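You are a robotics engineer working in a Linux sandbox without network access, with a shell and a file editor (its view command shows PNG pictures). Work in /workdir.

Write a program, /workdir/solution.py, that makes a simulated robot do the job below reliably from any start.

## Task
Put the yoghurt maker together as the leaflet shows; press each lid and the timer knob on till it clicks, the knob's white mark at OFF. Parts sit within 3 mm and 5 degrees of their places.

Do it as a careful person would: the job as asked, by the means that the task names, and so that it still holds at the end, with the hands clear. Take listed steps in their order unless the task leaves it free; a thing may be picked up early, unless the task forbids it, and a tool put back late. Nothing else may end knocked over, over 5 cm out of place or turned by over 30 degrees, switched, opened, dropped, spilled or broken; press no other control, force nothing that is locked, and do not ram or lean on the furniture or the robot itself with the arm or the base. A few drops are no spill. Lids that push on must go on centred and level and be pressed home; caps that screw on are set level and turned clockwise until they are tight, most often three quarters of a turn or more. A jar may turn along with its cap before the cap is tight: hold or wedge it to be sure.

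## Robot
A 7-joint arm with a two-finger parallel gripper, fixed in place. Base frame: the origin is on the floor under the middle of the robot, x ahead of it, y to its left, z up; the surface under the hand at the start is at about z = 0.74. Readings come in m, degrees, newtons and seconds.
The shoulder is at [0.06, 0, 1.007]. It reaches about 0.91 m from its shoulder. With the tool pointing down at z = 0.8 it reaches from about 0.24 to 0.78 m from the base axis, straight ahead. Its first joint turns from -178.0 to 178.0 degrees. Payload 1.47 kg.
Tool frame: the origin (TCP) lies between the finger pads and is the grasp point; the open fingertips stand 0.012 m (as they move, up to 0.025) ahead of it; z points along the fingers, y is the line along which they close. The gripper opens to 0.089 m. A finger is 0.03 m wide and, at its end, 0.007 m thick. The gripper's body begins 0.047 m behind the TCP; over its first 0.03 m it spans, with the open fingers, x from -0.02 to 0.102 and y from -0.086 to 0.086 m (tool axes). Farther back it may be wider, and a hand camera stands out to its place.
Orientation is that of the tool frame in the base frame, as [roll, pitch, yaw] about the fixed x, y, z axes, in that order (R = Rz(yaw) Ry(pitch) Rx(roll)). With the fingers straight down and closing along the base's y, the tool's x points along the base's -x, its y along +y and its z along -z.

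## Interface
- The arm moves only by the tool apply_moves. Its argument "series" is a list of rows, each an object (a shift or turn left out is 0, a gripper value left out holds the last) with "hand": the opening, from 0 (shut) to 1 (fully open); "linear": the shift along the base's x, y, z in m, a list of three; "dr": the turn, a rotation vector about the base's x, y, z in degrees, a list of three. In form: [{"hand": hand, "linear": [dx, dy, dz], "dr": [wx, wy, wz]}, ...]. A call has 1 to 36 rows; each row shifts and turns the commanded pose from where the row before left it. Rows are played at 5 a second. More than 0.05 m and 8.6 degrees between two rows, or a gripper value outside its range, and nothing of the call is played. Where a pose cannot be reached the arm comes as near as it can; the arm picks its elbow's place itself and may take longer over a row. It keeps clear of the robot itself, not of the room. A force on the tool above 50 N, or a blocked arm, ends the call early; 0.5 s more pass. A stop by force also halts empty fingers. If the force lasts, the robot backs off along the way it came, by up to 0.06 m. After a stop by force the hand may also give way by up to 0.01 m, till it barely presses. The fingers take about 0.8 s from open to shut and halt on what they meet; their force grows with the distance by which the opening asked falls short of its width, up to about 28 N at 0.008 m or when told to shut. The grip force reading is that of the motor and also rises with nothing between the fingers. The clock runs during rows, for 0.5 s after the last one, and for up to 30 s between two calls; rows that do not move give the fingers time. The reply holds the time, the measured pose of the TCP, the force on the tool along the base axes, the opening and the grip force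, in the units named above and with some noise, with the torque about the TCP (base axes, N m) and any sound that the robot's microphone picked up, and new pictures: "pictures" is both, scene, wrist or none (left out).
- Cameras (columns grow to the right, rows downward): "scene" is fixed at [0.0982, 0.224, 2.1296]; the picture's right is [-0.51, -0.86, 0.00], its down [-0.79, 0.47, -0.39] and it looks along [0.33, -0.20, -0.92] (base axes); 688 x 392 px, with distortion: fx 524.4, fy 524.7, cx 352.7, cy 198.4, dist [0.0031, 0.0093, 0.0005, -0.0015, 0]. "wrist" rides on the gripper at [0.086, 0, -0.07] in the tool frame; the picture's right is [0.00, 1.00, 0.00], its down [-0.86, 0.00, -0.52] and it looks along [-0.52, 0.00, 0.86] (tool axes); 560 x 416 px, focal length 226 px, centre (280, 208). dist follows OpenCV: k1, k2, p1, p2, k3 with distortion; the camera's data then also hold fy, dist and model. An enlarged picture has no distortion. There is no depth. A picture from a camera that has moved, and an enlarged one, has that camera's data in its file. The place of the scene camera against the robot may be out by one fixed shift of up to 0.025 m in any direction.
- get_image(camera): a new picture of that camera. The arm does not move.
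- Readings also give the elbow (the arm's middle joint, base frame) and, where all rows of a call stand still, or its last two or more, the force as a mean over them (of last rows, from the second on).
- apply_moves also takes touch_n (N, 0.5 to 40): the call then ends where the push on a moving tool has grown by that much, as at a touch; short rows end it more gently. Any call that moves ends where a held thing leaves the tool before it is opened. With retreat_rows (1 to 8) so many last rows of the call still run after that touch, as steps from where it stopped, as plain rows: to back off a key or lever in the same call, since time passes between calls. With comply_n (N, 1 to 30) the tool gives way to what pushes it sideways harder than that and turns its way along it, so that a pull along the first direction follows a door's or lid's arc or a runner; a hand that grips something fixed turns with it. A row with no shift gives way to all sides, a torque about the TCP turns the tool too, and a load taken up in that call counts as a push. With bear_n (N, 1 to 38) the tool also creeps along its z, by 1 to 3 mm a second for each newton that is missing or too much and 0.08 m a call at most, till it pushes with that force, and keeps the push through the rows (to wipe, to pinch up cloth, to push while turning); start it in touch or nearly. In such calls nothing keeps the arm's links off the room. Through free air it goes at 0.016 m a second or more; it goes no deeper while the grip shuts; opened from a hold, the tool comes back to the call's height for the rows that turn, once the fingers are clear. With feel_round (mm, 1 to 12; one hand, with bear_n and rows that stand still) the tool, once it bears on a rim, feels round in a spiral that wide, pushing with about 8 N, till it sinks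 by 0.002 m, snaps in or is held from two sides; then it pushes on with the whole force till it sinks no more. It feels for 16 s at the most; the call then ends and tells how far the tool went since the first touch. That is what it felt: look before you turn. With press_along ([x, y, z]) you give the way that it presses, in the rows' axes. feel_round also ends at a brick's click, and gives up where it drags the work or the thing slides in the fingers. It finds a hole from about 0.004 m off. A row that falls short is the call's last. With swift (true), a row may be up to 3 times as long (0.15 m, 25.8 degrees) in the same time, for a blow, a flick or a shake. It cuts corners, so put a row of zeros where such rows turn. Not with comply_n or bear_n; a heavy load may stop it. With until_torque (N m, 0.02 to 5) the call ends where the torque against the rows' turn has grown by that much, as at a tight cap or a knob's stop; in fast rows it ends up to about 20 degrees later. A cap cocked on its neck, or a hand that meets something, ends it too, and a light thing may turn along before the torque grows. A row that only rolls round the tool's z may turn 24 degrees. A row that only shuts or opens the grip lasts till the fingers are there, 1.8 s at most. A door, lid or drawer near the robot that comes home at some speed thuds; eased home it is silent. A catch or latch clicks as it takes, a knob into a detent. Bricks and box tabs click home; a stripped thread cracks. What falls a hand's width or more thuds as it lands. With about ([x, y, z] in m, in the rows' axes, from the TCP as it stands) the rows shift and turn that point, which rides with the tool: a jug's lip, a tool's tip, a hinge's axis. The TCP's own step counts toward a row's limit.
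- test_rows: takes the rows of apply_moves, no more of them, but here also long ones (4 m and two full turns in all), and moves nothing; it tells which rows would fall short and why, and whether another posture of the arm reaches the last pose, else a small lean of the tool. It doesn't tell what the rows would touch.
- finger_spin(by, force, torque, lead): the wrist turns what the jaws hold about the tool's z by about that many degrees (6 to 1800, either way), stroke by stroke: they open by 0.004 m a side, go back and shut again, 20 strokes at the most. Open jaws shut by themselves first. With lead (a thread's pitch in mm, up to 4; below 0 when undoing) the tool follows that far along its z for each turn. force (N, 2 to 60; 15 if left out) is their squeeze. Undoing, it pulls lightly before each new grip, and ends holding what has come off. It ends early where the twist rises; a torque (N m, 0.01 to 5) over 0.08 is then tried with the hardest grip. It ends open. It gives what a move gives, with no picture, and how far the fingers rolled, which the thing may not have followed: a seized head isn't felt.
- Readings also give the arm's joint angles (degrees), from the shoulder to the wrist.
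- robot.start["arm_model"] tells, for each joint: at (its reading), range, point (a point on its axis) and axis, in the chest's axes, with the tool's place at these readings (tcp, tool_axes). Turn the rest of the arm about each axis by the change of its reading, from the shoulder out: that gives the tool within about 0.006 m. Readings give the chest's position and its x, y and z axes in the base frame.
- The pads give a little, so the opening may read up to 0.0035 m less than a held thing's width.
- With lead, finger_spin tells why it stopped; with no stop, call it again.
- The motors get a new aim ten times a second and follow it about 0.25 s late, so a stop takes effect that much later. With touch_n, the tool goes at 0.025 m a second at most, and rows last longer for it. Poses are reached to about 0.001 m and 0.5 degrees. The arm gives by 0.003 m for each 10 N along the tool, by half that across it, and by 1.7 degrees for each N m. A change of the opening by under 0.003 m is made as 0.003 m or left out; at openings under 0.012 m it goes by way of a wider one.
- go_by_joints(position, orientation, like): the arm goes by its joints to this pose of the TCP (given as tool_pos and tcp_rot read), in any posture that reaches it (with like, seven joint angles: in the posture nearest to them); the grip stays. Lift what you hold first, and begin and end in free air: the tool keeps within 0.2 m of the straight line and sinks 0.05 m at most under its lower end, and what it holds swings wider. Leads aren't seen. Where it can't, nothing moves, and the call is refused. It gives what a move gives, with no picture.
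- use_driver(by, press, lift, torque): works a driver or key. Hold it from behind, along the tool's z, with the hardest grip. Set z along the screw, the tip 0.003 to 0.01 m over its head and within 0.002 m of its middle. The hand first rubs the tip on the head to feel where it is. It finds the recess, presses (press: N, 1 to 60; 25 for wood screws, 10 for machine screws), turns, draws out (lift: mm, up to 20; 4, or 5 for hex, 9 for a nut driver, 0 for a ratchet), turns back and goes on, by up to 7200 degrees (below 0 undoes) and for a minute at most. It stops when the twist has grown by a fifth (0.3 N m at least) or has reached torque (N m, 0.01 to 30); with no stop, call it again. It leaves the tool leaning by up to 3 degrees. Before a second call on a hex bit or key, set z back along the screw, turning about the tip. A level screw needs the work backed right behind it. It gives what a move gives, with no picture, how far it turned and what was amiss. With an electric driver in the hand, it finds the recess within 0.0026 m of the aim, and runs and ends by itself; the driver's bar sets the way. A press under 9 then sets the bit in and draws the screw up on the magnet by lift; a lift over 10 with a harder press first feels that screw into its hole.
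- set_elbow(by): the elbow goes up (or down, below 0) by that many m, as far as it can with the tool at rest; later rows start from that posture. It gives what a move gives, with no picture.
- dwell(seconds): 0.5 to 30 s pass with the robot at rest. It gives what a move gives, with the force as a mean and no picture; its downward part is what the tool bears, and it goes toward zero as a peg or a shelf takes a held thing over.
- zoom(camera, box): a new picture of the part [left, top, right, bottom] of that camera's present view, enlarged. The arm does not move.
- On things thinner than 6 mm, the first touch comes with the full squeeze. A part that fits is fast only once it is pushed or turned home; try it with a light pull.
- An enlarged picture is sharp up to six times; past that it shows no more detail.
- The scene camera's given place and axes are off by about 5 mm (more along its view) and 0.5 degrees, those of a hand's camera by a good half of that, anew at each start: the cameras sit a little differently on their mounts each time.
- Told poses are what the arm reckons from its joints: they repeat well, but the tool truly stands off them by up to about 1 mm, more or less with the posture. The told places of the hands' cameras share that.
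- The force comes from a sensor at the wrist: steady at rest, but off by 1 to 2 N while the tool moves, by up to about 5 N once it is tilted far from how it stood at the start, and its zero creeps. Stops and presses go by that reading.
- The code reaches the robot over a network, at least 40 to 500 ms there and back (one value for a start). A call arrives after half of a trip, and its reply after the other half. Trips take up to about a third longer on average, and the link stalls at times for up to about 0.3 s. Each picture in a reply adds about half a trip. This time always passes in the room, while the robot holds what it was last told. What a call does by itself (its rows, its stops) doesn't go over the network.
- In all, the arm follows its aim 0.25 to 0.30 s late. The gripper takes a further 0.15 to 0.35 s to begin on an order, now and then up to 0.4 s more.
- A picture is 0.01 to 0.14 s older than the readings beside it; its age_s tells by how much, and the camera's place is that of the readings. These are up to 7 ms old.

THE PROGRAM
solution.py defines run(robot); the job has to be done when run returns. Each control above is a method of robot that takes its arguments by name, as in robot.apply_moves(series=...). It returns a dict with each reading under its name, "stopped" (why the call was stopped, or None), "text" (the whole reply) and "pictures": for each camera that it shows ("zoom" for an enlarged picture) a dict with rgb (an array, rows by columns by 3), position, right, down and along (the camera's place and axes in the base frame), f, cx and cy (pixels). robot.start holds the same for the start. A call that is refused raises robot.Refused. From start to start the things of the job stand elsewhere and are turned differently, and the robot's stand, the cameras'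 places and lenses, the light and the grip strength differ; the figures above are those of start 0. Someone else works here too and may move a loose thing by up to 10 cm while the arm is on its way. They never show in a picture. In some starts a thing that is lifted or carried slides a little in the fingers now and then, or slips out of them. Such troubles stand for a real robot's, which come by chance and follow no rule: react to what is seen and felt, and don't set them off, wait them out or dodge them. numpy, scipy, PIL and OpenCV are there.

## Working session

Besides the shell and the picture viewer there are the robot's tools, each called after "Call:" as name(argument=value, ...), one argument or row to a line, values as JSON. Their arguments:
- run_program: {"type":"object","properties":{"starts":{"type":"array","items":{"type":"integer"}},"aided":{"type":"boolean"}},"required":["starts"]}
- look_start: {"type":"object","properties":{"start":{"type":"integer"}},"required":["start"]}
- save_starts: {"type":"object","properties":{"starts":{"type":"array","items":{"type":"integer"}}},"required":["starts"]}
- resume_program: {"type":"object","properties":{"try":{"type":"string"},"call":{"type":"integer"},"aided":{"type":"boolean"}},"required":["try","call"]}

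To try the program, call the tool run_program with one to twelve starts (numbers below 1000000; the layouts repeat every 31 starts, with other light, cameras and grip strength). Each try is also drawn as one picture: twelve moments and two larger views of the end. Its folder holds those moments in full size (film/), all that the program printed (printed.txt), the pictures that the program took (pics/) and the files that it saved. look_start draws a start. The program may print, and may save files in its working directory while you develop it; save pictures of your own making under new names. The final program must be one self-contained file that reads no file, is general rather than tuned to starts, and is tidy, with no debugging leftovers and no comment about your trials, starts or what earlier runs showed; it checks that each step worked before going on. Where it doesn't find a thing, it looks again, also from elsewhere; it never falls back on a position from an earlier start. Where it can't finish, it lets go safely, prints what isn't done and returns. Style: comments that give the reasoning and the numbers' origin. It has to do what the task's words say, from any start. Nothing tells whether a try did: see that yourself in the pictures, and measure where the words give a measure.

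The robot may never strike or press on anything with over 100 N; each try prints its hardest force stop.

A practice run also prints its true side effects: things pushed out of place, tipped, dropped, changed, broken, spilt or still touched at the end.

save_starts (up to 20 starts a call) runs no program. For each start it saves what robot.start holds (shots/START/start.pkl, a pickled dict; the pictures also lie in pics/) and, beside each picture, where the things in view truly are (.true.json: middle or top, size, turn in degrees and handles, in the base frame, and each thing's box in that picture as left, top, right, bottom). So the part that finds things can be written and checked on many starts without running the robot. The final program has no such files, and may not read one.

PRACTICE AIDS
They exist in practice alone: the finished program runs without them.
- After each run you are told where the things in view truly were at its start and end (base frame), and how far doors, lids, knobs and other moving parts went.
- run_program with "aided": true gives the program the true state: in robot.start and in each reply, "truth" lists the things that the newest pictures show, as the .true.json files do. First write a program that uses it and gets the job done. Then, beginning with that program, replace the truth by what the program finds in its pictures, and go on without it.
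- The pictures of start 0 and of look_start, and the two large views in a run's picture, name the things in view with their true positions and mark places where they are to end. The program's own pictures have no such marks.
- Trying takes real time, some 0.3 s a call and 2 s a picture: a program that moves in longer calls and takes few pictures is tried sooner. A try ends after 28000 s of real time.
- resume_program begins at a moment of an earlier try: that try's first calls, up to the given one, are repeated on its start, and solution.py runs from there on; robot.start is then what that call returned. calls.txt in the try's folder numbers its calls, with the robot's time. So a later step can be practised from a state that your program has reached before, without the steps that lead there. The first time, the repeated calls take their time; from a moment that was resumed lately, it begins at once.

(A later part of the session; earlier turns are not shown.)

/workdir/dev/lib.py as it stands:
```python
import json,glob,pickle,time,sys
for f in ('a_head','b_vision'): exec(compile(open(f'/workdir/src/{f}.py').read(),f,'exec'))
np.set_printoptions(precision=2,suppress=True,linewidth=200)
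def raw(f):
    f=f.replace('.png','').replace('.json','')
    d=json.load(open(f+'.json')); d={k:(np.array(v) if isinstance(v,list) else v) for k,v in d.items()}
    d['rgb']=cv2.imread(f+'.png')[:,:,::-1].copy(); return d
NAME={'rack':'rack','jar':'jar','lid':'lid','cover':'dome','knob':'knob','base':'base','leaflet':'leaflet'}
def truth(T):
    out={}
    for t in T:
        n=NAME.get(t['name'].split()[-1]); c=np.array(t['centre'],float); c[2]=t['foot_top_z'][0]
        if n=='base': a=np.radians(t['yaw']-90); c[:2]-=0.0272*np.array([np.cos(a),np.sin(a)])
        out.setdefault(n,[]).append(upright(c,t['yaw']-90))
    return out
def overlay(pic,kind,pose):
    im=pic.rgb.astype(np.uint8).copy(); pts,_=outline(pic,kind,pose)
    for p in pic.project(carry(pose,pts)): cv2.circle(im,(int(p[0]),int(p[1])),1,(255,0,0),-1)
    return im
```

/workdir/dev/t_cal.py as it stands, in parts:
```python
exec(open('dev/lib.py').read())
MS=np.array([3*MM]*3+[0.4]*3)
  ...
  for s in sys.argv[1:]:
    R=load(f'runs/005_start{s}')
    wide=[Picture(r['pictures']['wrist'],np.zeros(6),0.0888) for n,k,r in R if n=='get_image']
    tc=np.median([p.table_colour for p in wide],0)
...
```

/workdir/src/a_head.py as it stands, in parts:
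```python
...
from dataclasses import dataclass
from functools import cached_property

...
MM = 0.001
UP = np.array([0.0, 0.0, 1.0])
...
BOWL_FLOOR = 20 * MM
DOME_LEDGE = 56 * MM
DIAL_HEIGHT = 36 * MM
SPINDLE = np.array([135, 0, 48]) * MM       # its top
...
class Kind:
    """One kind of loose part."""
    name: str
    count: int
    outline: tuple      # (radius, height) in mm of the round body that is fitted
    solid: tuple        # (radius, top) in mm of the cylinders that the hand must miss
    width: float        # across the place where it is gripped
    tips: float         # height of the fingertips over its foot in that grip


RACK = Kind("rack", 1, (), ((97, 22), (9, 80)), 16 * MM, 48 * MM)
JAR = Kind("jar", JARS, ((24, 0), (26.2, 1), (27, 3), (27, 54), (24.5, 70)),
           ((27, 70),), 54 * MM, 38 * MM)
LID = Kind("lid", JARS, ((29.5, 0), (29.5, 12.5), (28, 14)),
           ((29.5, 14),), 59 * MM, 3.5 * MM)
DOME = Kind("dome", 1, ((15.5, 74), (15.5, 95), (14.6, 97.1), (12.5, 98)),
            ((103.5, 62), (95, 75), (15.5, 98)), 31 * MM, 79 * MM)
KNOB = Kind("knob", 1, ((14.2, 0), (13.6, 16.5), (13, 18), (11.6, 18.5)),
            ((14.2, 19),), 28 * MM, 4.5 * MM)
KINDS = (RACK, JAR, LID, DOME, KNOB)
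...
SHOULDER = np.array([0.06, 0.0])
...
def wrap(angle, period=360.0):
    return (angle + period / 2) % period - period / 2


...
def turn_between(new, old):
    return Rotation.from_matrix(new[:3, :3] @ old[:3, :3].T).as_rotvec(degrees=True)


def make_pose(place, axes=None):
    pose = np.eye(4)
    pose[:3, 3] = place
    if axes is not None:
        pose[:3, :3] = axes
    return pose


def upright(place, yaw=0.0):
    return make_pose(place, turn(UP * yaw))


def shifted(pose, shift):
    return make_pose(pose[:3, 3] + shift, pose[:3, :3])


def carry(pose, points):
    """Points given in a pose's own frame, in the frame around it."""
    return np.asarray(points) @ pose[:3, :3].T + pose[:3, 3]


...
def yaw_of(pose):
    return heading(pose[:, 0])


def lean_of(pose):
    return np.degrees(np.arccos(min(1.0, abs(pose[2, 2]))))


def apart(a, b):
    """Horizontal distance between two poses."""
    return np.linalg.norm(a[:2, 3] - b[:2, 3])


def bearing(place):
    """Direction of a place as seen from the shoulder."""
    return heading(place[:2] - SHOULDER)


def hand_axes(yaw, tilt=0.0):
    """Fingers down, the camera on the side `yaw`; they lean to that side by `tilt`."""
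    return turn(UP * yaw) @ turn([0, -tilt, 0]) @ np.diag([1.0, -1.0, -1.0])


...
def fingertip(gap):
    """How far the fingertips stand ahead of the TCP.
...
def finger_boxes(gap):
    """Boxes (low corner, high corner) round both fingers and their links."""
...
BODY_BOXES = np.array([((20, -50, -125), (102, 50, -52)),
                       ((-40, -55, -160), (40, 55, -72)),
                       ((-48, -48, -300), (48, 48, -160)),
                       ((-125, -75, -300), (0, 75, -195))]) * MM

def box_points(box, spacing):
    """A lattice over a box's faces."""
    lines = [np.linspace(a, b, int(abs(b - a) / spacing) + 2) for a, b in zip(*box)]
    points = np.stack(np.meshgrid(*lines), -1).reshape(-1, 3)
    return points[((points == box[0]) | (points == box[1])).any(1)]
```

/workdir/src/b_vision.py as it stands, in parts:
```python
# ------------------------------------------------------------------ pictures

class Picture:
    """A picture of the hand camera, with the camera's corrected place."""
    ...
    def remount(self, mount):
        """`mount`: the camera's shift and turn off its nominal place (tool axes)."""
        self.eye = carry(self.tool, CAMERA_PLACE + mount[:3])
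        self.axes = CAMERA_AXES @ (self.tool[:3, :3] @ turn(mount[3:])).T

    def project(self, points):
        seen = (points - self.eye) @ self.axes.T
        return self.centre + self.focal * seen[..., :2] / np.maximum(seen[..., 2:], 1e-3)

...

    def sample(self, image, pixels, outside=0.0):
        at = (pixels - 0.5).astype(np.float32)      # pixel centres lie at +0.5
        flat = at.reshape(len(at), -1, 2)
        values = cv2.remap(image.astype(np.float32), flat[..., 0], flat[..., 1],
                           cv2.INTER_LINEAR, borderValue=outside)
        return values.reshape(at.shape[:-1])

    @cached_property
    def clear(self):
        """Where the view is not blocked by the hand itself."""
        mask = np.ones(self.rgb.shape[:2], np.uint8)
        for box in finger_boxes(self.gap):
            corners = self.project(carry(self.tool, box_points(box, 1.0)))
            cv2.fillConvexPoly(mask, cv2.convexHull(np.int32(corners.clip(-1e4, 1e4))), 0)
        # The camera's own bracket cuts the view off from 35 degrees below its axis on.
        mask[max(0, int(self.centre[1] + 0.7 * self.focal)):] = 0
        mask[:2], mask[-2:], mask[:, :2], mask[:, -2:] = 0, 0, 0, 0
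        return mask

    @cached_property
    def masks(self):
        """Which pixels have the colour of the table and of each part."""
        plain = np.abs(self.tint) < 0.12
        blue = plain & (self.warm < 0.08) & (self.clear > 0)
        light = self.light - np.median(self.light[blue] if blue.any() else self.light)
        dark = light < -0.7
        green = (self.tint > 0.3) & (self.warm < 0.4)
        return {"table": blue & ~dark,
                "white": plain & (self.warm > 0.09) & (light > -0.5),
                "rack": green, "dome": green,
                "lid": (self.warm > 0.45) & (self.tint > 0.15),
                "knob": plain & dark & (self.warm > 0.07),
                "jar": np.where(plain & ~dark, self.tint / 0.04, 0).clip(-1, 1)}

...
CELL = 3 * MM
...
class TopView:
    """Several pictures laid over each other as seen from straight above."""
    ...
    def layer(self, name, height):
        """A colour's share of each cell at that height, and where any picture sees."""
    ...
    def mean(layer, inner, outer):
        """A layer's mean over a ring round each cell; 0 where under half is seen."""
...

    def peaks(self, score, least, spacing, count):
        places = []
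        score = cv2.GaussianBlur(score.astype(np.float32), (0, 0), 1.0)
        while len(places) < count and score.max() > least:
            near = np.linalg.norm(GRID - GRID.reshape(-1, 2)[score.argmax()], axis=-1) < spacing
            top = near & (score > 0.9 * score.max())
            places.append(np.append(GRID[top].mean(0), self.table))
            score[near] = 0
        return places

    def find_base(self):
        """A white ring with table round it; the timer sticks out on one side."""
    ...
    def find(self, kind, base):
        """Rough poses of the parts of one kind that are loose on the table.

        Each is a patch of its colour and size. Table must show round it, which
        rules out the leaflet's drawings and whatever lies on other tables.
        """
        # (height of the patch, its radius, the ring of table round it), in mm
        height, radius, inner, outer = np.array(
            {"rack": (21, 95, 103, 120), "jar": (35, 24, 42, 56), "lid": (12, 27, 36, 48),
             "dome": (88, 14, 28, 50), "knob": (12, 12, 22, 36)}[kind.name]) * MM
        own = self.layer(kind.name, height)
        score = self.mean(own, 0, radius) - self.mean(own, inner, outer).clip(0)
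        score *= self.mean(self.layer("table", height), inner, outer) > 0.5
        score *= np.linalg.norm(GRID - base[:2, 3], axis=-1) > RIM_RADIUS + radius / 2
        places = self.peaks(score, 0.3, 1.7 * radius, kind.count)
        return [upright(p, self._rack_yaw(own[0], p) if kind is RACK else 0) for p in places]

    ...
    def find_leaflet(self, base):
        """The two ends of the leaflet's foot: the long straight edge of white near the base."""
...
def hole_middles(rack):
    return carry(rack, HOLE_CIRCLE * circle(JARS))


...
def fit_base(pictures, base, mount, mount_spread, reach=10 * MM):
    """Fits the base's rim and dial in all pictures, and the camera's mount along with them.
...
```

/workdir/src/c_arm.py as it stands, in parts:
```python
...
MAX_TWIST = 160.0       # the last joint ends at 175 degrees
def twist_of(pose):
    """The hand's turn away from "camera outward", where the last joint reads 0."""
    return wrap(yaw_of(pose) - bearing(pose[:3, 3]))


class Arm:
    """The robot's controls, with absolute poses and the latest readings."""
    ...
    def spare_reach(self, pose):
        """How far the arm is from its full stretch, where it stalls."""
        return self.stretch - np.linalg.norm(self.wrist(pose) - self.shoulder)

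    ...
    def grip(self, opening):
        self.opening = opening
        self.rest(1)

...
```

```bash
cd /workdir && cat >> dev/lib.py <<'E'
MS=np.array([3*MM]*3+[0.4]*3)
def load(run):
    f=open(run+'/rec.pkl','rb'); out=[]
    while True:
        try: n,k,r=pickle.load(f)
        except EOFError: return out
        for p in (r.get('pictures') or {}).values(): p['rgb']=cv2.imdecode(p['rgb'],-1)
        out.append((n,k,r))
def alltruth(R):
    T={}
    for n,k,r in R:
        for name,ps in truth(r.get('truth') or []).items():
            for p in ps:
                L=T.setdefault(name,[])
                if all(apart(p,q)>0.01 for q in L): L.append(p)
    return T
E
cat > dev/t_find.py <<'E'
exec(open('dev/lib.py').read())
import os
for s in sys.argv[1:]:
    R=load(f'runs/005_start{s}'); T=alltruth(R)
    wide=[Picture(r['pictures']['wrist'],np.zeros(6),0.0888) for n,k,r in R if n=='get_image']
    tc=np.median([p.table_colour for p in wide],0)
    c=f'dev/cal{s}.pkl'
    if not os.path.exists(c):
        zo=[Picture(r['pictures']['zoom'],np.zeros(6),0.0888,tc) for n,k,r in R if n=='zoom']
        pickle.dump(fit_base(wide+zo,TopView(wide,0.74).find_base(),np.zeros(6),MS),open(c,'wb'))
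    b,m,_,_=pickle.load(open(c,'rb'))
    for p in wide: p.remount(m)
    t0=time.time(); tv=TopView(wide,b[2,3]); out=s
    for k in KINDS:
        f=tv.find(k,b); tt=T.get(k.name,[])
        out+=f' | {k.name} {len(f)}/{len(tt)} '+' '.join(f'{min([apart(a,c) for c in tt]+[9])*1000:.0f}' for a in f)
        if k is RACK and f and tt: out+=f' yaw {wrap(yaw_of(f[0])-yaw_of(tt[0]),72):.1f}'
    l=tv.find_leaflet(b)
    print(out,None if l is None else l.ravel(),f'{time.time()-t0:.1f}s')
E
python3 dev/t_find.py 0 1 2 4 5 6 8 9 11 13 14 15
```

```text
0 | rack 1/1 1 yaw -0.3 | jar 5/5 3 1 1 2 3 | lid 5/5 1 1 0 1 1 | dome 1/1 2 | knob 1/1 860 [ 0.83 -0.17  0.83  0.22] 0.6s
1 | rack 1/1 12 yaw -1.6 | jar 5/5 3 1 2 3 3 | lid 5/5 3 4 2 1 1 | dome 1/1 3 | knob 1/1 817 [ 0.83 -0.24  0.83  0.18] 0.5s
2 | rack 1/1 0 yaw -0.3 | jar 5/5 2 3 1 3 1 | lid 5/5 3 2 1 2 2 | dome 1/1 1 | knob 1/1 736 [ 0.84 -0.21  0.83  0.21] 0.5s
4 | rack 1/1 1 yaw -0.1 | jar 5/5 3 1 3 1 1 | lid 5/5 2 1 3 2 3 | dome 1/1 2 | knob 1/1 681 [ 0.84 -0.14  0.84  0.27] 0.5s
5 | rack 1/1 1 yaw 0.0 | jar 5/5 2 2 1 3 1 | lid 5/5 2 1 1 1 1 | dome 1/1 1 | knob 1/1 633 [ 0.84 -0.19  0.84  0.23] 0.5s
6 | rack 1/1 1 yaw 0.4 | jar 5/5 1 2 2 1 2 | lid 5/5 2 1 2 4 2 | dome 1/1 2 | knob 1/1 706 [ 0.85 -0.2   0.84  0.22] 0.4s
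8 | rack 1/1 0 yaw 0.2 | jar 5/5 7 1 4 1 2 | lid 5/5 4 1 1 1 1 | dome 1/1 2 | knob 1/1 605 [ 0.83 -0.26  0.84  0.16] 0.5s
9 | rack 1/1 2 yaw 0.2 | jar 5/5 6 1 3 1 2 | lid 5/5 1 1 0 1 1 | dome 1/1 1 | knob 1/1 626 [ 0.84 -0.19  0.82  0.07] 0.5s
11 | rack 1/1 1 yaw -0.1 | jar 5/5 2 4 0 4 1 | lid 5/5 1 0 0 0 2 | dome 1/1 1 | knob 1/1 650 [ 0.84 -0.22  0.83  0.2 ] 0.5s
13 | rack 1/1 4 yaw 0.1 | jar 5/5 4 2 1 3 2 | lid 5/5 1 0 0 1 2 | dome 1/1 3 | knob 1/1 822 [ 0.88 -0.23  0.89  0.17] 0.5s
14 | rack 1/1 1 yaw 0.1 | jar 5/5 1 2 4 1 1 | lid 5/5 1 1 2 1 1 | dome 1/1 2 | knob 1/1 627 [ 0.84 -0.19  0.84  0.22] 0.5s
15 | rack 1/1 1 yaw -0.0 | jar 5/5 6 1 1 1 0 | lid 5/5 2 2 0 1 1 | dome 1/1 1 | knob 1/1 692 [ 0.84 -0.09  0.84  0.33] 0.5s
```

```bash
cd /workdir && cat > dev/t2.py <<'E'
exec(open('dev/lib.py').read())
s=sys.argv[1]
R=load(f'runs/005_start{s}'); T=alltruth(R)
b,m,_,_=pickle.load(open(f'dev/cal{s}.pkl','rb'))
wide=[Picture(r['pictures']['wrist'],m,0.0888) for n,k,r in R if n=='get_image']
tv=TopView(wide,b[2,3]); print(tv.find(KNOB,b)[0][:3,3],T['knob'][0][:3,3])
rows=[]
for p in wide:
    px=p.project(T['knob'][0][:3,3]+UP*.012).astype(int)
    if (px>0).all() and (px<p.size).all(): print(px,p.rgb[px[1]-2:px[1]+3,px[0]-4:px[0]+5].mean((0,1)),'\n',p.warm[px[1],px[0]-6:px[0]+7],p.tint[px[1],px[0]-6:px[0]+7],p.light[px[1],px[0]-6:px[0]+7]-np.median(p.light))
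    rows.append(np.vstack([p.rgb.astype(np.uint8),np.dstack([p.masks['knob']*255,p.masks['table']*80,p.masks['table']*120]).astype(np.uint8)]))
cv2.imwrite('v/a.png',cv2.resize(np.hstack(rows)[:,:,::-1],None,fx=.8,fy=.8,interpolation=cv2.INTER_AREA))
E
python3 dev/t2.py 9
```

```text
[ 0.65 -0.63  0.74] [ 0.44 -0.04  0.74]
[190 285] [26.96 29.36 33.31] 
 [0.09 0.09 0.09 0.09 0.09 0.09 0.08 0.08 0.08 0.08 0.08 0.05 0.01] [-0.01 -0.01  0.   -0.   -0.01 -0.03 -0.03 -0.02 -0.02 -0.02 -0.03 -0.02 -0.01] [-1.33 -1.32 -1.29 -1.28 -1.27 -1.27 -1.29 -1.31 -1.32 -1.3  -1.29 -1.26 -1.05]
[301 229] [88.71 90.89 96.62] 
 [0.07 0.12 0.14 0.15 0.15 0.14 0.13 0.12 0.12 0.12 0.11 0.08 0.05] [-0.01 -0.01 -0.01 -0.   -0.   -0.01 -0.01 -0.02 -0.03 -0.03 -0.03 -0.03 -0.02] [-0.24 -0.12  0.    0.11  0.18  0.08 -0.21 -0.46 -0.5  -0.47 -0.44 -0.42 -0.31]
[399 309] [19.58 21.4  23.51] 
 [0.1  0.1  0.1  0.1  0.1  0.1  0.1  0.1  0.1  0.09 0.09 0.08 0.09] [-0.02 -0.02 -0.01  0.    0.01  0.01  0.01  0.    0.01  0.    0.    0.02  0.03] [-1.42 -1.42 -1.41 -1.41 -1.43 -1.46 -1.49 -1.49 -1.49 -1.51 -1.53 -1.52 -1.47]
```

View /workdir/v/a.png

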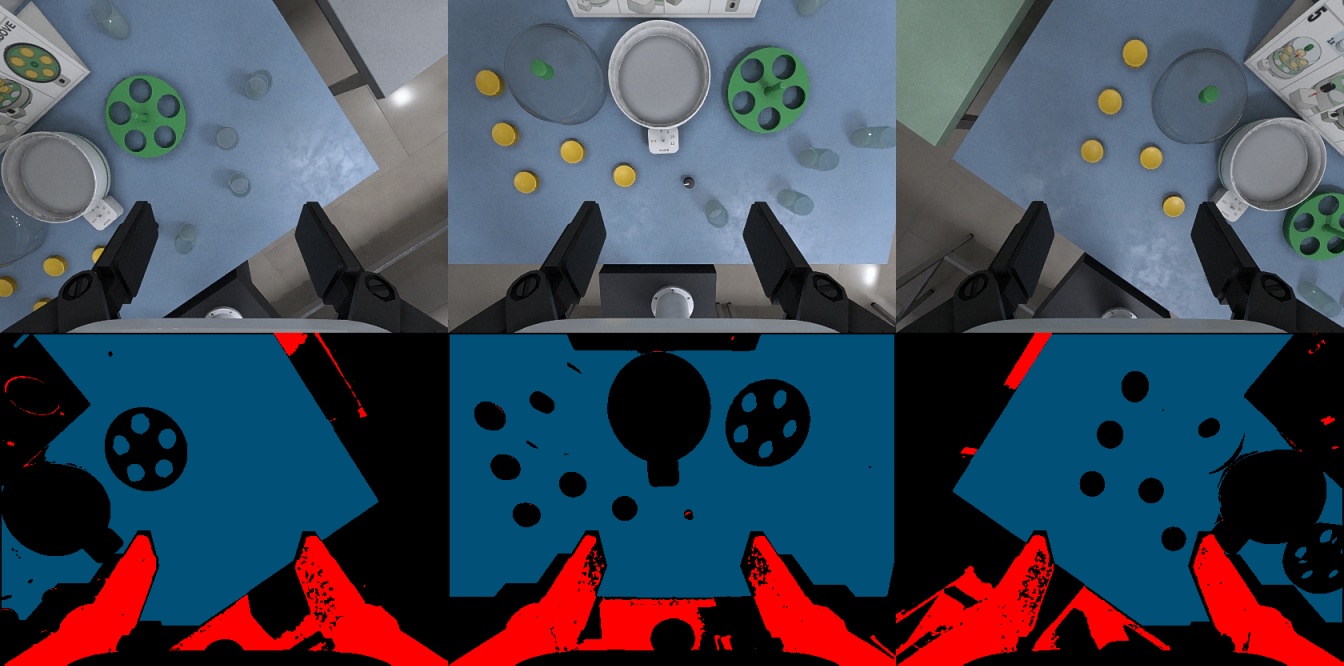

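```bash
cd /workdir && python3 - <<'E'
import re
p='src/b_vision.py'; s=open(p).read()
s=s.replace('''"knob": plain & dark & (self.warm > 0.07),''','''"knob": (plain & (self.warm > 0.05)) * (-light / 0.5).clip(0, 1),''')
s=s.replace('''    def peaks(self, score''','''    @cached_property
    def margin(self):
        """How far each cell lies inside the table's edge."""
        blue = ndimage.binary_opening(self.layer("table", 0.0)[0] > 0.5, iterations=3)
        labels, count = ndimage.label(blue)
        top = np.zeros(blue.shape, np.uint8)
        if count:
            cells = np.argwhere(labels == 1 + np.bincount(labels[blue] - 1).argmax())
            cv2.fillConvexPoly(top, cv2.convexHull(np.int32(cells[:, ::-1])), 1)
        return ndimage.distance_transform_edt(np.pad(top, 1))[1:-1, 1:-1] * CELL

    def peaks(self, score''')
s=s.replace('''        score *= self.mean(self.layer("table", height), inner, outer) > 0.5
''','''        score *= self.mean(self.layer("table", height), inner, outer) > 0.5
        score *= self.margin > 25 * MM
''')
open(p,'w').write(s)
E
python3 dev/t_find.py 0 1 2 4 5 6 8 9 11 13 14 15
```

```text
0 | rack 1/1 1 yaw -0.3 | jar 5/5 3 1 1 2 3 | lid 5/5 1 1 0 1 1 | dome 1/1 2 | knob 1/1 2 [ 0.83 -0.17  0.83  0.22] 0.6s
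1 | rack 1/1 12 yaw -1.6 | jar 5/5 3 1 2 2 3 | lid 5/5 3 4 2 1 1 | dome 1/1 3 | knob 1/1 2 [ 0.83 -0.24  0.83  0.18] 0.6s
2 | rack 1/1 0 yaw -0.3 | jar 5/5 2 3 1 3 1 | lid 5/5 3 2 1 2 2 | dome 1/1 1 | knob 1/1 1 [ 0.84 -0.21  0.83  0.21] 0.5s
4 | rack 1/1 1 yaw -0.1 | jar 5/5 3 1 3 1 1 | lid 5/5 2 1 3 2 3 | dome 1/1 2 | knob 1/1 3 [ 0.84 -0.14  0.84  0.27] 0.6s
5 | rack 1/1 1 yaw 0.0 | jar 5/5 2 2 1 3 1 | lid 5/5 2 1 1 1 1 | dome 1/1 1 | knob 1/1 2 [ 0.84 -0.19  0.84  0.23] 0.6s
6 | rack 1/1 1 yaw 0.4 | jar 5/5 1 2 2 1 2 | lid 5/5 2 1 2 4 2 | dome 1/1 2 | knob 1/1 3 [ 0.85 -0.2   0.84  0.22] 0.6s
8 | rack 1/1 0 yaw 0.2 | jar 5/5 7 1 4 2 2 | lid 5/5 4 1 1 1 0 | dome 1/1 2 | knob 1/1 1 [ 0.83 -0.26  0.84  0.16] 0.6s
9 | rack 1/1 2 yaw 0.2 | jar 5/5 6 1 3 1 2 | lid 5/5 1 1 0 1 1 | dome 1/1 1 | knob 1/1 1 [ 0.84 -0.19  0.82  0.07] 0.6s
11 | rack 1/1 1 yaw -0.1 | jar 5/5 2 4 0 4 1 | lid 5/5 1 0 0 0 1 | dome 1/1 1 | knob 1/1 1 [ 0.84 -0.22  0.83  0.2 ] 0.6s
13 | rack 1/1 4 yaw 0.1 | jar 5/5 4 3 1 2 2 | lid 5/5 1 0 1 1 2 | dome 1/1 3 | knob 1/1 2 [ 0.88 -0.23  0.89  0.17] 0.6s
14 | rack 1/1 1 yaw 0.1 | jar 5/5 1 2 4 1 1 | lid 5/5 1 1 2 1 1 | dome 1/1 2 | knob 1/1 2 [ 0.84 -0.19  0.84  0.22] 0.6s
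15 | rack 1/1 1 yaw -0.0 | jar 5/5 6 1 1 1 0 | lid 5/5 2 2 0 1 1 | dome 1/1 1 | knob 1/1 2 [ 0.84 -0.09  0.84  0.33] 0.6s
```

```bash
cd /workdir && cat > dev/t2.py <<'E'
exec(open('dev/lib.py').read())
for s in '0 1 9 13'.split():
    R=load(f'runs/005_start{s}')
    for n,k,r in R:
        for c,p in (r.get('pictures') or {}).items():
            if c=='scene': continue
            if 'tool_pos' not in r: print(n,r.keys()); continue
            A=Rotation.from_euler('xyz',r['tcp_rot'],degrees=True).as_matrix()
            print(s,n,(A.T@(np.array(p['position'])-r['tool_pos']))*1000,turn_between(Picture(p,np.zeros(6),.08).tool,A),p['f'],p.get('age_s'))
print(R[-1][2]['text']); print(R[-2][2]['text']); print(R[-1][2]['pictures']['zoom'].keys()); print(R[-1][2]['pictures']['zoom']['position'])
m=R[0][2]['arm_model']; print(m)
for t in R[3][2]['truth']+R[5][2]['truth']:
    if 'leaf' in t['name']: print(t)
E
python3 dev/t2.py
```

```text
0 start [ 86.12   0.52 -69.65] [ 0.04 -0.02  0.05] 225.8 0.102
get_image dict_keys(['stopped', 'text', 'taken', 'truth', 'pictures'])
get_image dict_keys(['stopped', 'text', 'taken', 'truth', 'pictures'])
get_image dict_keys(['stopped', 'text', 'taken', 'truth', 'pictures'])
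zoom dict_keys(['stopped', 'text', '1.66 times; it has an f, cx and cy of its own', 'truth', 'pictures'])
zoom dict_keys(['stopped', 'text', '1.66 times; it has an f, cx and cy of its own', 'truth', 'pictures'])
zoom dict_keys(['stopped', 'text', '1.66 times; it has an f, cx and cy of its own', 'truth', 'pictures'])
zoom dict_keys(['stopped', 'text', '1.66 times; it has an f, cx and cy of its own', 'truth', 'pictures'])
1 start [ 86.8    0.01 -69.5 ] [0.   0.15 0.01] 225.8 0.02
get_image dict_keys(['stopped', 'text', 'taken', 'truth', 'pictures'])
get_image dict_keys(['stopped', 'text', 'taken', 'truth', 'pictures'])
get_image dict_keys(['stopped', 'text', 'taken', 'truth', 'pictures'])
zoom dict_keys(['stopped', 'text', '1.66 times; it has an f, cx and cy of its own', 'truth', 'pictures'])
zoom dict_keys(['stopped', 'text', '1.65 times; it has an f, cx and cy of its own', 'truth', 'pictures'])
zoom dict_keys(['stopped', 'text', '1.66 times; it has an f, cx and cy of its own', 'truth', 'pictures'])
zoom dict_keys(['stopped', 'text', '1.66 times; it has an f, cx and cy of its own', 'truth', 'pictures'])
9 start [ 86.4  -0.4 -69.3] [-0.02 -0.06  0.02] 225.8 0.103
get_image dict_keys(['stopped', 'text', 'taken', 'truth', 'pictures'])
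get_image dict_keys(['stopped', 'text', 'taken', 'truth', 'pictures'])
get_image dict_keys(['stopped', 'text', 'taken', 'truth', 'pictures'])
zoom dict_keys(['stopped', 'text', '1.66 times; it has an f, cx and cy of its own', 'truth', 'pictures'])
zoom dict_keys(['stopped', 'text', '1.66 times; it has an f, cx and cy of its own', 'truth', 'pictures'])
zoom dict_keys(['stopped', 'text', '1.65 times; it has an f, cx and cy of its own', 'truth', 'pictures'])
zoom dict_keys(['stopped', 'text', '1.65 times; it has an f, cx and cy of its own', 'truth', 'pictures'])
13 start [ 86.62   0.72 -69.45] [ 0.   -0.09  0.08] 225.8 0.025
get_image dict_keys(['stopped', 'text', 'taken', 'truth', 'pictures'])
get_image dict_keys(['stopped', 'text', 'taken', 'truth', 'pictures'])
get_image dict_keys(['stopped', 'text', 'taken', 'truth', 'pictures'])
zoom dict_keys(['stopped', 'text', '1.65 times; it has an f, cx and cy of its own', 'truth', 'pictures'])
zoom dict_keys(['stopped', 'text', '1.65 times; it has an f, cx and cy of its own', 'truth', 'pictures'])
zoom dict_keys(['stopped', 'text', '1.66 times; it has an f, cx and cy of its own', 'truth', 'pictures'])
zoom dict_keys(['stopped', 'text', '1.65 times; it has an f, cx and cy of its own', 'truth', 'pictures'])
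1.65 times; it has an f, cx and cy of its own
t: 29.6
tool_pos: [0.7036, 0.0016, 0.9923]
tcp_rot: [-179.6, -14.3, -125.6]
wrist_force: [0.0, 0.5, 0.0]
moment: [-0.07, -0.01, 0.0]
finger_gap: 0.0887
grip_force: 0.1
joint angles: [10.4, 60.3, -28.7, 22.0, 12.6, 107.8, 122.4]
elbow: [0.3371, 0.0247, 1.1119]
out of reach, approached as far as the arm can: row 12 (row 12: the arm is stretched; short by 0.004 m and 3.0 degrees)
joints allow a turn about the tool's z of: [50.0, -300.0]
chest position: [0.0002, 0.0, 1.0069]
chest axes: [[1.0, 0.0, 0.0], [0.0, 1.0, 0.0], [0.0, 0.0, 1.0]]
dict_keys(['position', 'right', 'down', 'along', 'f', 'cx', 'cy', 'age_s', 'rgb'])
[ 0.66 -0.05  1.08]
{'at': [-42.85, -7.18, 1.15, 120.21, 0.17, 67.05, 138.27], 'range': [[-175.0, 175.0], [-116.0, 118.0], [-175.0, 175.0], [-3.0, 181.0], [-175.0, 175.0], [-95.0, 178.0], [-175.0, 175.0]], 'point': [[0.06, 0.0, 0.0], [0.06, 0.0, 0.0], [0.0332, 0.0249, 0.2907], [0.0721, -0.0097, 0.2973], [0.3299, -0.2398, 0.2346], [0.3299, -0.2398, 0.2346], [0.3865, -0.2903, 0.1375]], 'axis': [[0.0, 0.0, 1.0], [0.6801, 0.7332, 0.0], [-0.0916, 0.085, 0.9922], [0.6654, 0.7465, -0.0025], [0.6864, -0.6131, -0.3912], [0.6662, 0.7457, 0.0002], [-0.001, 0.0012, -1.0]], 'slides': [False, False, False, False, False, False, False], 'tcp': [0.3863, -0.2901, -0.0123], 'tool_axes': [[-1.0, 0.0008, 0.001], [0.0008, 1.0, 0.0012], [-0.001, 0.0012, -1.0]]}
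```

```bash
cd /workdir && cat > dev/t2.py <<'E'
exec(open('dev/lib.py').read())
for s in '0 1 13'.split():
    R=load(f'runs/005_start{s}')
    for n,k,r in R:
        if 'tool_pos' in r: last=r
        for c,p in (r.get('pictures') or {}).items():
            if c=='scene': continue
            A=Rotation.from_euler('xyz',last['tcp_rot'],degrees=True).as_matrix(); P=Picture(p,np.zeros(6),.08)
            print(s,n,(A.T@(P.tool[:3,3]-last['tool_pos']))*1000,turn_between(P.tool,A),[round(v,5) for v in p['position']],p.get('age_s'))
import glob
for s in (0,1,3,9,13):
  for t in json.load(open(f'shots/{s}/pics/000_scene.true.json'))['things']:
    if 'leaf' in t['name']: print(t)
E
python3 dev/t2.py
```

```text
0 start [-0.3   0.65 -0.18] [ 0.04 -0.02  0.05] [np.float64(0.3871), np.float64(-0.162), np.float64(1.1594)] 0.102
0 get_image [ 0.04  0.39 -0.14] [ 0.02  0.07 -0.04] [np.float64(0.5132), np.float64(0.3534), np.float64(1.2171)] 0.082
0 get_image [0.16 0.25 0.28] [-0.05  0.12 -0.01] [np.float64(0.5545), np.float64(-0.0006), np.float64(1.217)] 0.108
0 get_image [-0.42 -0.73 -0.11] [-0.04  0.11  0.09] [np.float64(0.5131), np.float64(-0.3535), np.float64(1.2161)] 0.102
0 zoom [ 0.11  0.62 -0.37] [ 0.04 -0.01  0.03] [np.float64(0.5395), np.float64(0.1039), np.float64(1.0632)] 0.112
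0 zoom [-0.03 -0.3   0.12] [-0.01  0.12  0.04] [np.float64(0.5906), np.float64(-0.0018), np.float64(1.0815)] 0.108
0 zoom [ 0.07 -0.32  0.  ] [-0.02 -0.04 -0.13] [np.float64(0.6662), np.float64(-0.0645), np.float64(1.0624)] 0.093
0 zoom [-0.84  0.36  0.18] [-0.01  0.11  0.12] [np.float64(0.5986), np.float64(0.0114), np.float64(1.0827)] 0.093
1 start [0.58 0.03 0.22] [0.   0.15 0.01] [np.float64(0.275), np.float64(0.15), np.float64(1.1656)] 0.02
1 get_image [-0.96  0.25 -0.87] [-0.03  0.16  0.02] [np.float64(0.5107), np.float64(0.3527), np.float64(1.2181)] 0.016
1 get_image [-0.95 -0.65 -0.91] [ 0.    0.1  -0.11] [np.float64(0.5542), np.float64(-0.0009), np.float64(1.2167)] 0.031
1 get_image [-0.36  0.73 -0.03] [-0.05  0.17  0.03] [np.float64(0.5129), np.float64(-0.3523), np.float64(1.2166)] 0.036
1 zoom [ 0.19 -0.53  0.16] [ 0.03  0.14 -0.09] [np.float64(0.58), np.float64(0.033), np.float64(1.0625)] 0.016
1 zoom [-0.51 -0.47 -0.71] [-0.09  0.18  0.14] [np.float64(0.6156), np.float64(-0.0771), np.float64(1.0813)] 0.038
1 zoom [-0.12  0.85 -0.58] [0.   0.09 0.13] [np.float64(0.6809), np.float64(-0.151), np.float64(1.0636)] 0.043
1 zoom [-0.08  1.17 -0.33] [-0.01  0.1   0.12] [np.float64(0.6245), np.float64(-0.0663), np.float64(1.0827)] 0.028
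13 start [ 0.12  0.84 -0.08] [ 0.   -0.09  0.08] [np.float64(0.2997), np.float64(-0.2896), np.float64(1.0644)] 0.025
13 get_image [-0.17 -0.53 -0.08] [ 0.07 -0.04  0.07] [np.float64(0.5121), np.float64(0.353), np.float64(1.2165)] 0.018
13 get_image [-0.72 -0.55 -0.07] [ 0.02 -0.    0.12] [np.float64(0.5536), np.float64(0.0002), np.float64(1.2168)] 0.033
13 get_image [-0.63  0.25 -0.67] [-0.06 -0.09  0.1 ] [np.float64(0.512), np.float64(-0.3518), np.float64(1.2169)] 0.048
13 zoom [ 0.07 -0.05  0.01] [ 0.07 -0.03  0.1 ] [np.float64(0.616), np.float64(0.0505), np.float64(1.0616)] 0.036
13 zoom [-0.18 -0.24 -0.07] [ 0.09 -0.06  0.16] [np.float64(0.6561), np.float64(-0.0602), np.float64(1.0812)] 0.032
13 zoom [-0.68  0.2  -0.12] [ 0.09 -0.07  0.12] [np.float64(0.7254), np.float64(-0.1289), np.float64(1.063)] 0.042
13 zoom [-0.2   0.74 -0.56] [ 0.04 -0.05  0.13] [np.float64(0.6641), np.float64(-0.0517), np.float64(1.0814)] 0.025
```

```bash
cd /workdir && grep -h -i -o '"name": "[^"]*"' shots/*/pics/*.true.json | sort | uniq -c; python3 - <<'E'
exec(open('dev/lib.py').read())
R=load('runs/005_start0'); b,m,_,_=pickle.load(open('dev/cal0.pkl','rb'))
wide=[Picture(r['pictures']['wrist'],m,0.0888) for n,k,r in R if n=='get_image']
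st=Picture(R[0][2]['pictures']['wrist'],m,.0888)
ims=[]
for p in [st,wide[0],wide[2]]:
    im=p.rgb.astype(np.uint8).copy()
    for lean,col in ((20,(255,0,0)),(35,(0,255,0))):
      for y in (-0.18,0.225):
        pts=np.array([[0.835,y,0.74],[0.835+0.266*np.tan(np.radians(lean)),y,0.74+.266]])
        a=p.project(pts).astype(int); cv2.line(im,tuple(map(int,a[0])),tuple(map(int,a[1])),col,1)
    ims.append(im)
cv2.imwrite('v/a.png',np.hstack(ims)[:,:,::-1])
E
```

```text
     32 "name": "black timer knob"
     32 "name": "clear dome cover"
    160 "name": "glass yoghurt jar"
     32 "name": "green jar rack"
    160 "name": "yellow jar lid"
     32 "name": "yoghurt maker base"
```

View /workdir/v/a.png

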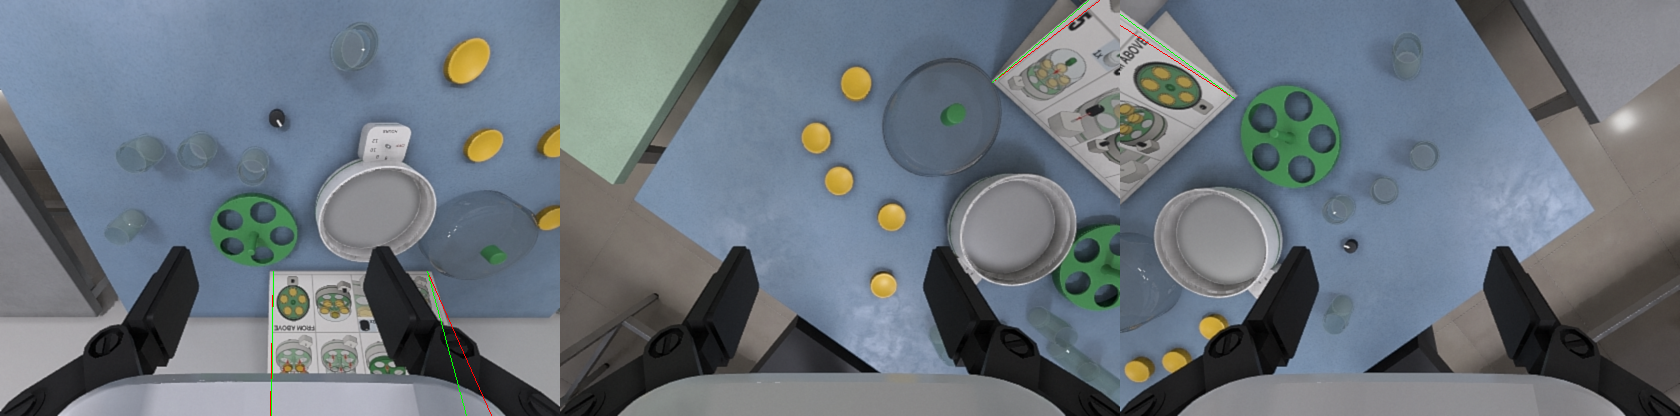

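```bash
cd /workdir && python3 - <<'E'
p='src/a_head.py'; s=open(p).read()
s=s.replace('''    tips: float         # height of the fingertips over its foot in that grip
''','''    tips: float         # height of the fingertips over its foot in that grip
    period: float       # the turn after which it looks the same; 5 stands for round
''')
s=s.replace('((97, 22), (9, 80)), 16 * MM, 48 * MM)','((97, 22), (9, 80)), 16 * MM, 48 * MM, 72)')
s=s.replace('54 * MM, 38 * MM)','54 * MM, 38 * MM, 5)').replace('59 * MM, 3.5 * MM)','59 * MM, 3.5 * MM, 5)').replace('31 * MM, 79 * MM)','31 * MM, 79 * MM, 5)').replace('28 * MM, 4.5 * MM)','28 * MM, 4.5 * MM, 360)')
open(p,'w').write(s)
E
git mv src/d_job.py src/e_job.py 2>/dev/null || mv src/d_job.py src/e_job.py
cat > src/d_plan.py <<'E'
# ------------------------------------------------------------------ planning grips

OPEN_TO_TAKE = 20 * MM      # how much wider than a part the fingers come down round it
OPEN_TO_LEAVE = 8 * MM      # and leave it; there is little room between the jars
CARRY_HEIGHT = 125 * MM     # of a carried part's foot: over the dome and the rack's post
LEAFLET_LEAN = 30.0         # it leans back by about 35 degrees


def grip_pose(kind, part, twist, tilt):
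    """The tool's pose that holds an upright part.

    A tilted finger reaches down with one corner of its 30 mm wide end, so then
    that corner is brought to the part's middle instead of the finger's.
    """
    axes = hand_axes(bearing(part[:3, 3]) + twist, tilt)
    corner = 12 * MM * min(1, tilt / 25)
    height = kind.tips + (15 * MM - corner) * np.sin(np.radians(tilt))
    return make_pose(part[:3, 3] + UP * height - axes @ [-corner, 0, fingertip(kind.width)], axes)


@cache
def hand_points(gap):
    return np.concatenate([box_points(box, 8 * MM) for box in finger_boxes(gap)]
                          + [box_points(box, 16 * MM) for box in BODY_BOXES])


class Room:
    """All that stands on the table, as rings (x, y, inner, outer, top) and the leaflet's wedge."""

    def __init__(self, base, leaflet, parts):
        self.table, self.leaflet = base[2, 3], leaflet
        middle, spindle = base[:2, 3], carry(base, SPINDLE)[:2]
        rings = [(*middle, 99 * MM, 110 * MM, self.table + 66 * MM),
                 (*middle, -1, 110 * MM, self.table + BOWL_FLOOR - 10 * MM),
                 (*spindle, -1, 44 * MM, self.table + DIAL_HEIGHT - 10 * MM)]
        rings += [(*pose[:2, 3], -1, radius * MM, pose[2, 3] + top * MM)
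                  for kind, pose in parts for radius, top in kind.solid]
        self.rings = np.array(rings)

    def clearance(self, points):
        """The least distance of these points from any obstacle."""
        x, y, inner, outer, top = self.rings.T
        distance = np.hypot(points[:, :1] - x, points[:, 1:2] - y)
        beside, over = np.maximum(distance - outer, inner - distance), points[:, 2:] - top
        least = np.where((beside > 0) & (over > 0), np.hypot(beside, over), np.maximum(beside, over)).min()
        if self.leaflet is not None:
            middle, half = self.leaflet.mean(0), (self.leaflet[1] - self.leaflet[0]) / 2
            along = half / np.linalg.norm(half)
            back = np.array([along[1], -along[0]])
            back *= np.sign(back @ (middle - SHOULDER))
            lean = np.radians(LEAFLET_LEAN)
            ahead = (points[:, 2] - self.table) * np.sin(lean) - (points[:, :2] - middle) @ back * np.cos(lean)
            aside = np.abs((points[:, :2] - middle) @ along) - np.linalg.norm(half)
            least = min(least, np.maximum(ahead, aside).min())
        return least


def hand_clearance(arm, room, hand, gap):
    """Of the hand, the wrist and the forearm; the last two are taken as 110 mm thick."""
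    wrist = arm.wrist(hand)
    forearm = wrist + np.linspace(0, 0.5, 12)[:, None] * (arm.shoulder - wrist)
    return min(room.clearance(carry(hand, hand_points(gap))),
               room.clearance(forearm) - 55 * MM, wrist[2] - room.table - 55 * MM)


def plan_grip(arm, kind, part, goal, room_from, room_to, steepest):
    """The best grip that suits both ends of a move: (hand at the part, the goal as it will be met).

    All obstacles reach down to the table and the hand comes straight from above,
    so only its lowest pose needs checking. Returns None if there is no such grip.
    """
    def merit(room, pose, twist, tilt, gap, top):
        hand = grip_pose(kind, pose, twist, tilt)
        spare = min(arm.spare_reach(hand), arm.spare_reach(shifted(hand, UP * (top - pose[2, 3]))))
        if abs(twist) > MAX_TWIST or spare < 6 * MM:
            return -np.inf
        room_left = hand_clearance(arm, room, hand, gap)
        if room_left < 2 * MM:
            return -np.inf
        # In mm of room: more than 15 gain nothing, and twist and tilt cost a little.
        return (min(room_left, 15 * MM) + min(spare, 20 * MM) / 2) / MM - abs(twist) / 60 - tilt / 6

    top = room_from.table + CARRY_HEIGHT
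    swing = (yaw_of(goal) - bearing(goal[:3, 3])) - (yaw_of(part) - bearing(part[:3, 3]))
    best, found = -np.inf, None
    for tilt in range(0, steepest + 1, 5):
        arrive = cache(lambda twist: merit(room_to, goal, twist, tilt, kind.width + OPEN_TO_LEAVE, top))
        for twist in range(-160, 161, 5):
            leave = merit(room_from, part, twist, tilt, kind.width + OPEN_TO_TAKE, top)
            for extra in np.arange(0, 360, kind.period) if leave > -np.inf else ():
                total = leave + arrive(round(wrap(twist + swing + extra)))
                if total > best:
                    best, found = total, (grip_pose(kind, part, twist, tilt), goal @ upright(np.zeros(3), extra))
        if best > 50 - (tilt + 5) / 3:      # no steeper grip can do better
            break
    return found


E
sed -i 's/^from functools import cached_property/from functools import cache, cached_property/' src/a_head.py
python3 - <<'E'
p='/workdir/src/a_head.py'; s=open(p).read()
s=s.replace('''                       ((-48, -48, -300), (48, 48, -160)),
                       ((-125, -75, -300), (0, 75, -195))]) * MM''','''                       ((-48, -48, -300), (48, 48, -160))]) * MM''')
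open(p,'w').write(s)
E
cat > dev/t_plan.py <<'E'
exec(open('dev/lib.py').read())
for f in ('c_arm','d_plan'): exec(compile(open(f'/workdir/src/{f}.py').read(),f,'exec'))
class Rb: pass
for s in range(16):
    r=Rb(); r.start=pickle.load(open(f'shots/{s}/start.pkl','rb')); arm=Arm(r)
    T=truth(json.load(open(f'shots/{s}/pics/000_scene.true.json'))['things']); base=T['base'][0]
    x=max(0.83,base[0,3]+0.15); leaf=np.array([[x,base[1,3]-0.21],[x,base[1,3]+0.21]])
    loose=[(k,p) for k in KINDS for p in T[k.name]]; placed=[]
    rack=shifted(base,UP*BOWL_FLOOR); holes=[upright(h) for h in hole_middles(rack)]; holes.sort(key=lambda h:-h[0,3])
    out=f'{s}:'; t0=time.time()
    for k,goals in ((RACK,[rack]),(JAR,holes),(LID,[shifted(h,UP*.06) for h in holes]),(DOME,[shifted(base,UP*DOME_LEDGE)]),(KNOB,[upright(carry(base,[.135,0,.037]),yaw_of(base)-90)])):
        out+=' '+k.name
        for g in goals:
            part=min([p for kk,p in loose if kk is k],key=lambda p:np.linalg.norm(p[:2,3]-SHOULDER))
            loose=[(kk,p) for kk,p in loose if p is not part]
            room=Room(base,leaf,loose+placed)
            room2=Room(base,leaf,loose+[(kk,p) for kk,p in placed if not (kk is JAR and k is LID and apart(p,g)<.01)])
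            pl=plan_grip(arm,k,part,g,room,room2,{'jar':20,'lid':20}.get(k.name,60)); tag=''
            if pl is None:
                tag='*'; g2=upright([0.4,0,0.74]); pl=plan_grip(arm,k,part,g2,room,Room(base,leaf,[]),70)
            if pl is None: out+=' FAIL'
            else:
                h2=pl[1]@np.linalg.inv(part)@pl[0]
                out+=f" {tag}{lean_of(pl[0]):.0f}/{twist_of(pl[0]):.0f}>{twist_of(h2):.0f}({hand_clearance(arm,room,pl[0],k.width+.02)*1000:.0f},{hand_clearance(arm,room2,h2,k.width+.008)*1000:.0f})"
            placed.append((k,g))
    print(out,f'{time.time()-t0:.0f}s',flush=True)
E
python3 dev/t_plan.py
```

```text
0: rack 0/0>-0(78,58) jar 0/0>-36(75,12) 0/-25>42(17,7) 0/0>65(20,7) 0/0>-69(60,7) 20/0>-2(205,3) lid 0/0>3(50,7) 0/40>-55(16,7) 0/0>-18(39,7) 0/0>6(53,7) 15/40>-76(14,9) dome 5/0>-1(100,38) knob 0/-140>160(87,4) 5s
1: rack 40/0>26(77,50) jar 0/0>-16(35,12) 0/0>59(33,8) 5/0>89(89,9) 0/0>-49(56,8) 5/0>21(242,4) lid 0/0>-15(29,7) 0/0>-38(29,7) 0/0>9(60,7) 0/35>30(15,7) 15/20>-55(15,10) dome 0/0>1(116,37) knob 0/-160>-147(43,8) 5s
2: rack 0/-30>2(101,58) jar 0/0>29(31,12) 0/0>-47(61,8) 0/0>-73(67,8) 0/0>63(104,8) *25/0>0(201,20) lid 0/0>27(51,7) 0/0>57(59,7) 0/0>3(62,7) 0/85>-20(18,7) FAIL dome 10/0>-2(129,38) knob 15/30>-4(35,4) 5s
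3: rack 0/-30>1(90,58) jar 0/0>-33(43,12) 0/0>41(54,8) 5/0>69(26,9) 5/0>-72(160,10) *35/0>0(130,21) lid 0/0>2(38,7) 0/0>-59(62,7) 0/0>-10(63,7) 0/0>13(71,7) *25/5>-1(15,7) dome 5/0>2(101,38) knob 0/145>160(21,4) 5s
4: rack 0/0>-31(101,58) jar 0/0>-37(102,11) 0/0>37(41,7) 5/0>64(64,9) 5/0>-77(74,10) *35/0>2(168,27) lid 0/0>-1(40,7) 0/0>-67(37,7) 0/0>-16(64,7) 5/0>3(37,7) 20/0>69(139,10) dome 10/0>-2(101,38) knob 0/-75>160(9,8) 5s
5: rack 0/0>-35(83,58) jar 0/0>-35(62,12) 0/-25>42(17,7) 0/0>66(42,8) 5/0>-73(73,9) 15/0>0(175,3) lid 0/0>-1(63,7) 10/15>33(16,9) 0/85>-11(20,7) 0/0>6(144,7) *30/0>1(24,17) dome 10/0>-2(107,38) knob 60/-92>2(14,12) 5s
6: rack 0/0>-31(93,58) jar 0/0>-34(42,12) 0/0>40(21,8) 0/0>65(27,8) 0/0>-69(175,7) *35/0>2(167,22) lid 0/0>-1(46,7) 0/0>-56(58,7) 0/0>-12(17,7) 0/0>9(86,7) 20/30>74(8,10) dome 10/0>2(105,38) knob 0/0>157(36,3) 5s
7: rack 0/0>-27(98,58) jar 0/0>-32(48,11) 0/0>42(59,7) 5/0>69(27,9) 0/0>-69(44,7) 0/0>-2(199,5) lid 0/0>2(43,7) 10/0>35(20,9) 0/0>-11(64,7) 0/0>13(116,7) 20/45>75(14,10) dome 10/0>2(101,38) knob 15/15>-4(68,5) 6s
8: rack 0/0>-28(88,58) jar 0/0>-26(23,12) 0/-5>51(18,7) 5/0>79(62,9) 5/0>-62(134,9) *40/0>0(150,20) lid 0/0>-24(29,7) 0/0>-54(33,7) 0/105>1(17,7) 0/0>20(25,7) *50/-10>1(15,-5) dome 0/0>-1(112,37) knob 0/-70>-158(47,7) 5s
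9: rack 0/0>-26(92,58) jar 0/0>-31(46,11) 0/0>41(42,8) 0/0>68(42,8) 5/0>-70(243,9) *45/0>-2(38,34) lid 0/0>-32(32,7) 10/0>37(16,9) 0/0>-16(63,7) 0/0>10(21,7) 20/30>76(13,10) dome 5/0>-2(84,38) knob 15/105>-1(43,5) 5s
10: rack 0/-35>0(91,58) jar 0/0>-37(42,11) 0/0>36(24,8) 0/0>60(87,7) 0/0>-74(209,7) *30/0>1(133,20) lid 0/0>-39(56,7) 0/0>-60(63,7) 0/0>-19(52,7) 0/0>0(43,7) 20/30>71(16,10) dome 5/0>-2(102,38) knob 0/110>159(12,7) 5s
11: rack 0/-30>4(98,58) jar 0/0>-33(36,12) 0/0>42(45,7) 0/0>65(76,7) 0/0>-71(42,8) 0/0>-1(215,5) lid 0/0>2(57,7) 10/-25>36(16,8) 15/-10>5(16,10) 0/0>9(35,7) 15/45>72(14,10) dome 5/0>1(99,38) knob 60/-77>7(15,10) 6s
12: rack 0/0>-33(86,58) jar 0/0>30(42,12) 0/0>-46(17,8) 5/0>-73(54,10) 5/0>67(96,9) *35/0>0(112,35) lid 0/0>-7(46,7) 0/0>54(79,7) 0/100>4(16,7) 0/0>-15(112,7) *40/0>1(24,14) dome 5/0>-1(120,38) knob 60/5>-0(16,12) 5s
13: rack 20/-5>31(79,58) jar 5/0>33(81,9) 5/0>-38(29,7) 0/-25>-65(19,8) 0/0>69(51,7) *35/0>2(156,100) lid 0/0>36(69,7) 5/0>-34(60,7) 10/-5>9(15,8) 0/0>-7(108,7) 20/0>-73(34,10) dome 10/0>0(106,38) knob 0/-90>-156(46,3) 5s
14: rack 0/0>-35(78,58) jar 0/-25>-33(18,12) 0/0>39(40,7) 5/0>69(101,10) 5/0>-70(59,10) *40/0>-1(146,31) lid 0/0>-33(31,7) 0/0>-55(50,7) 0/0>-9(21,7) 0/0>8(21,7) *30/15>2(11,20) dome 5/0>1(83,38) knob 15/-65>1(88,4) 6s
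15: rack 0/-30>4(89,58) jar 0/0>-43(44,12) 0/0>31(25,8) 0/0>55(61,7) 0/0>-81(96,8) 0/0>-12(172,4) lid 0/0>-43(63,7) 10/-30>24(16,9) 0/0>-21(33,7) 5/0>-4(56,8) *30/-30>-2(14,39) dome 15/0>1(100,38) knob 0/45>158(49,8) 5s
```

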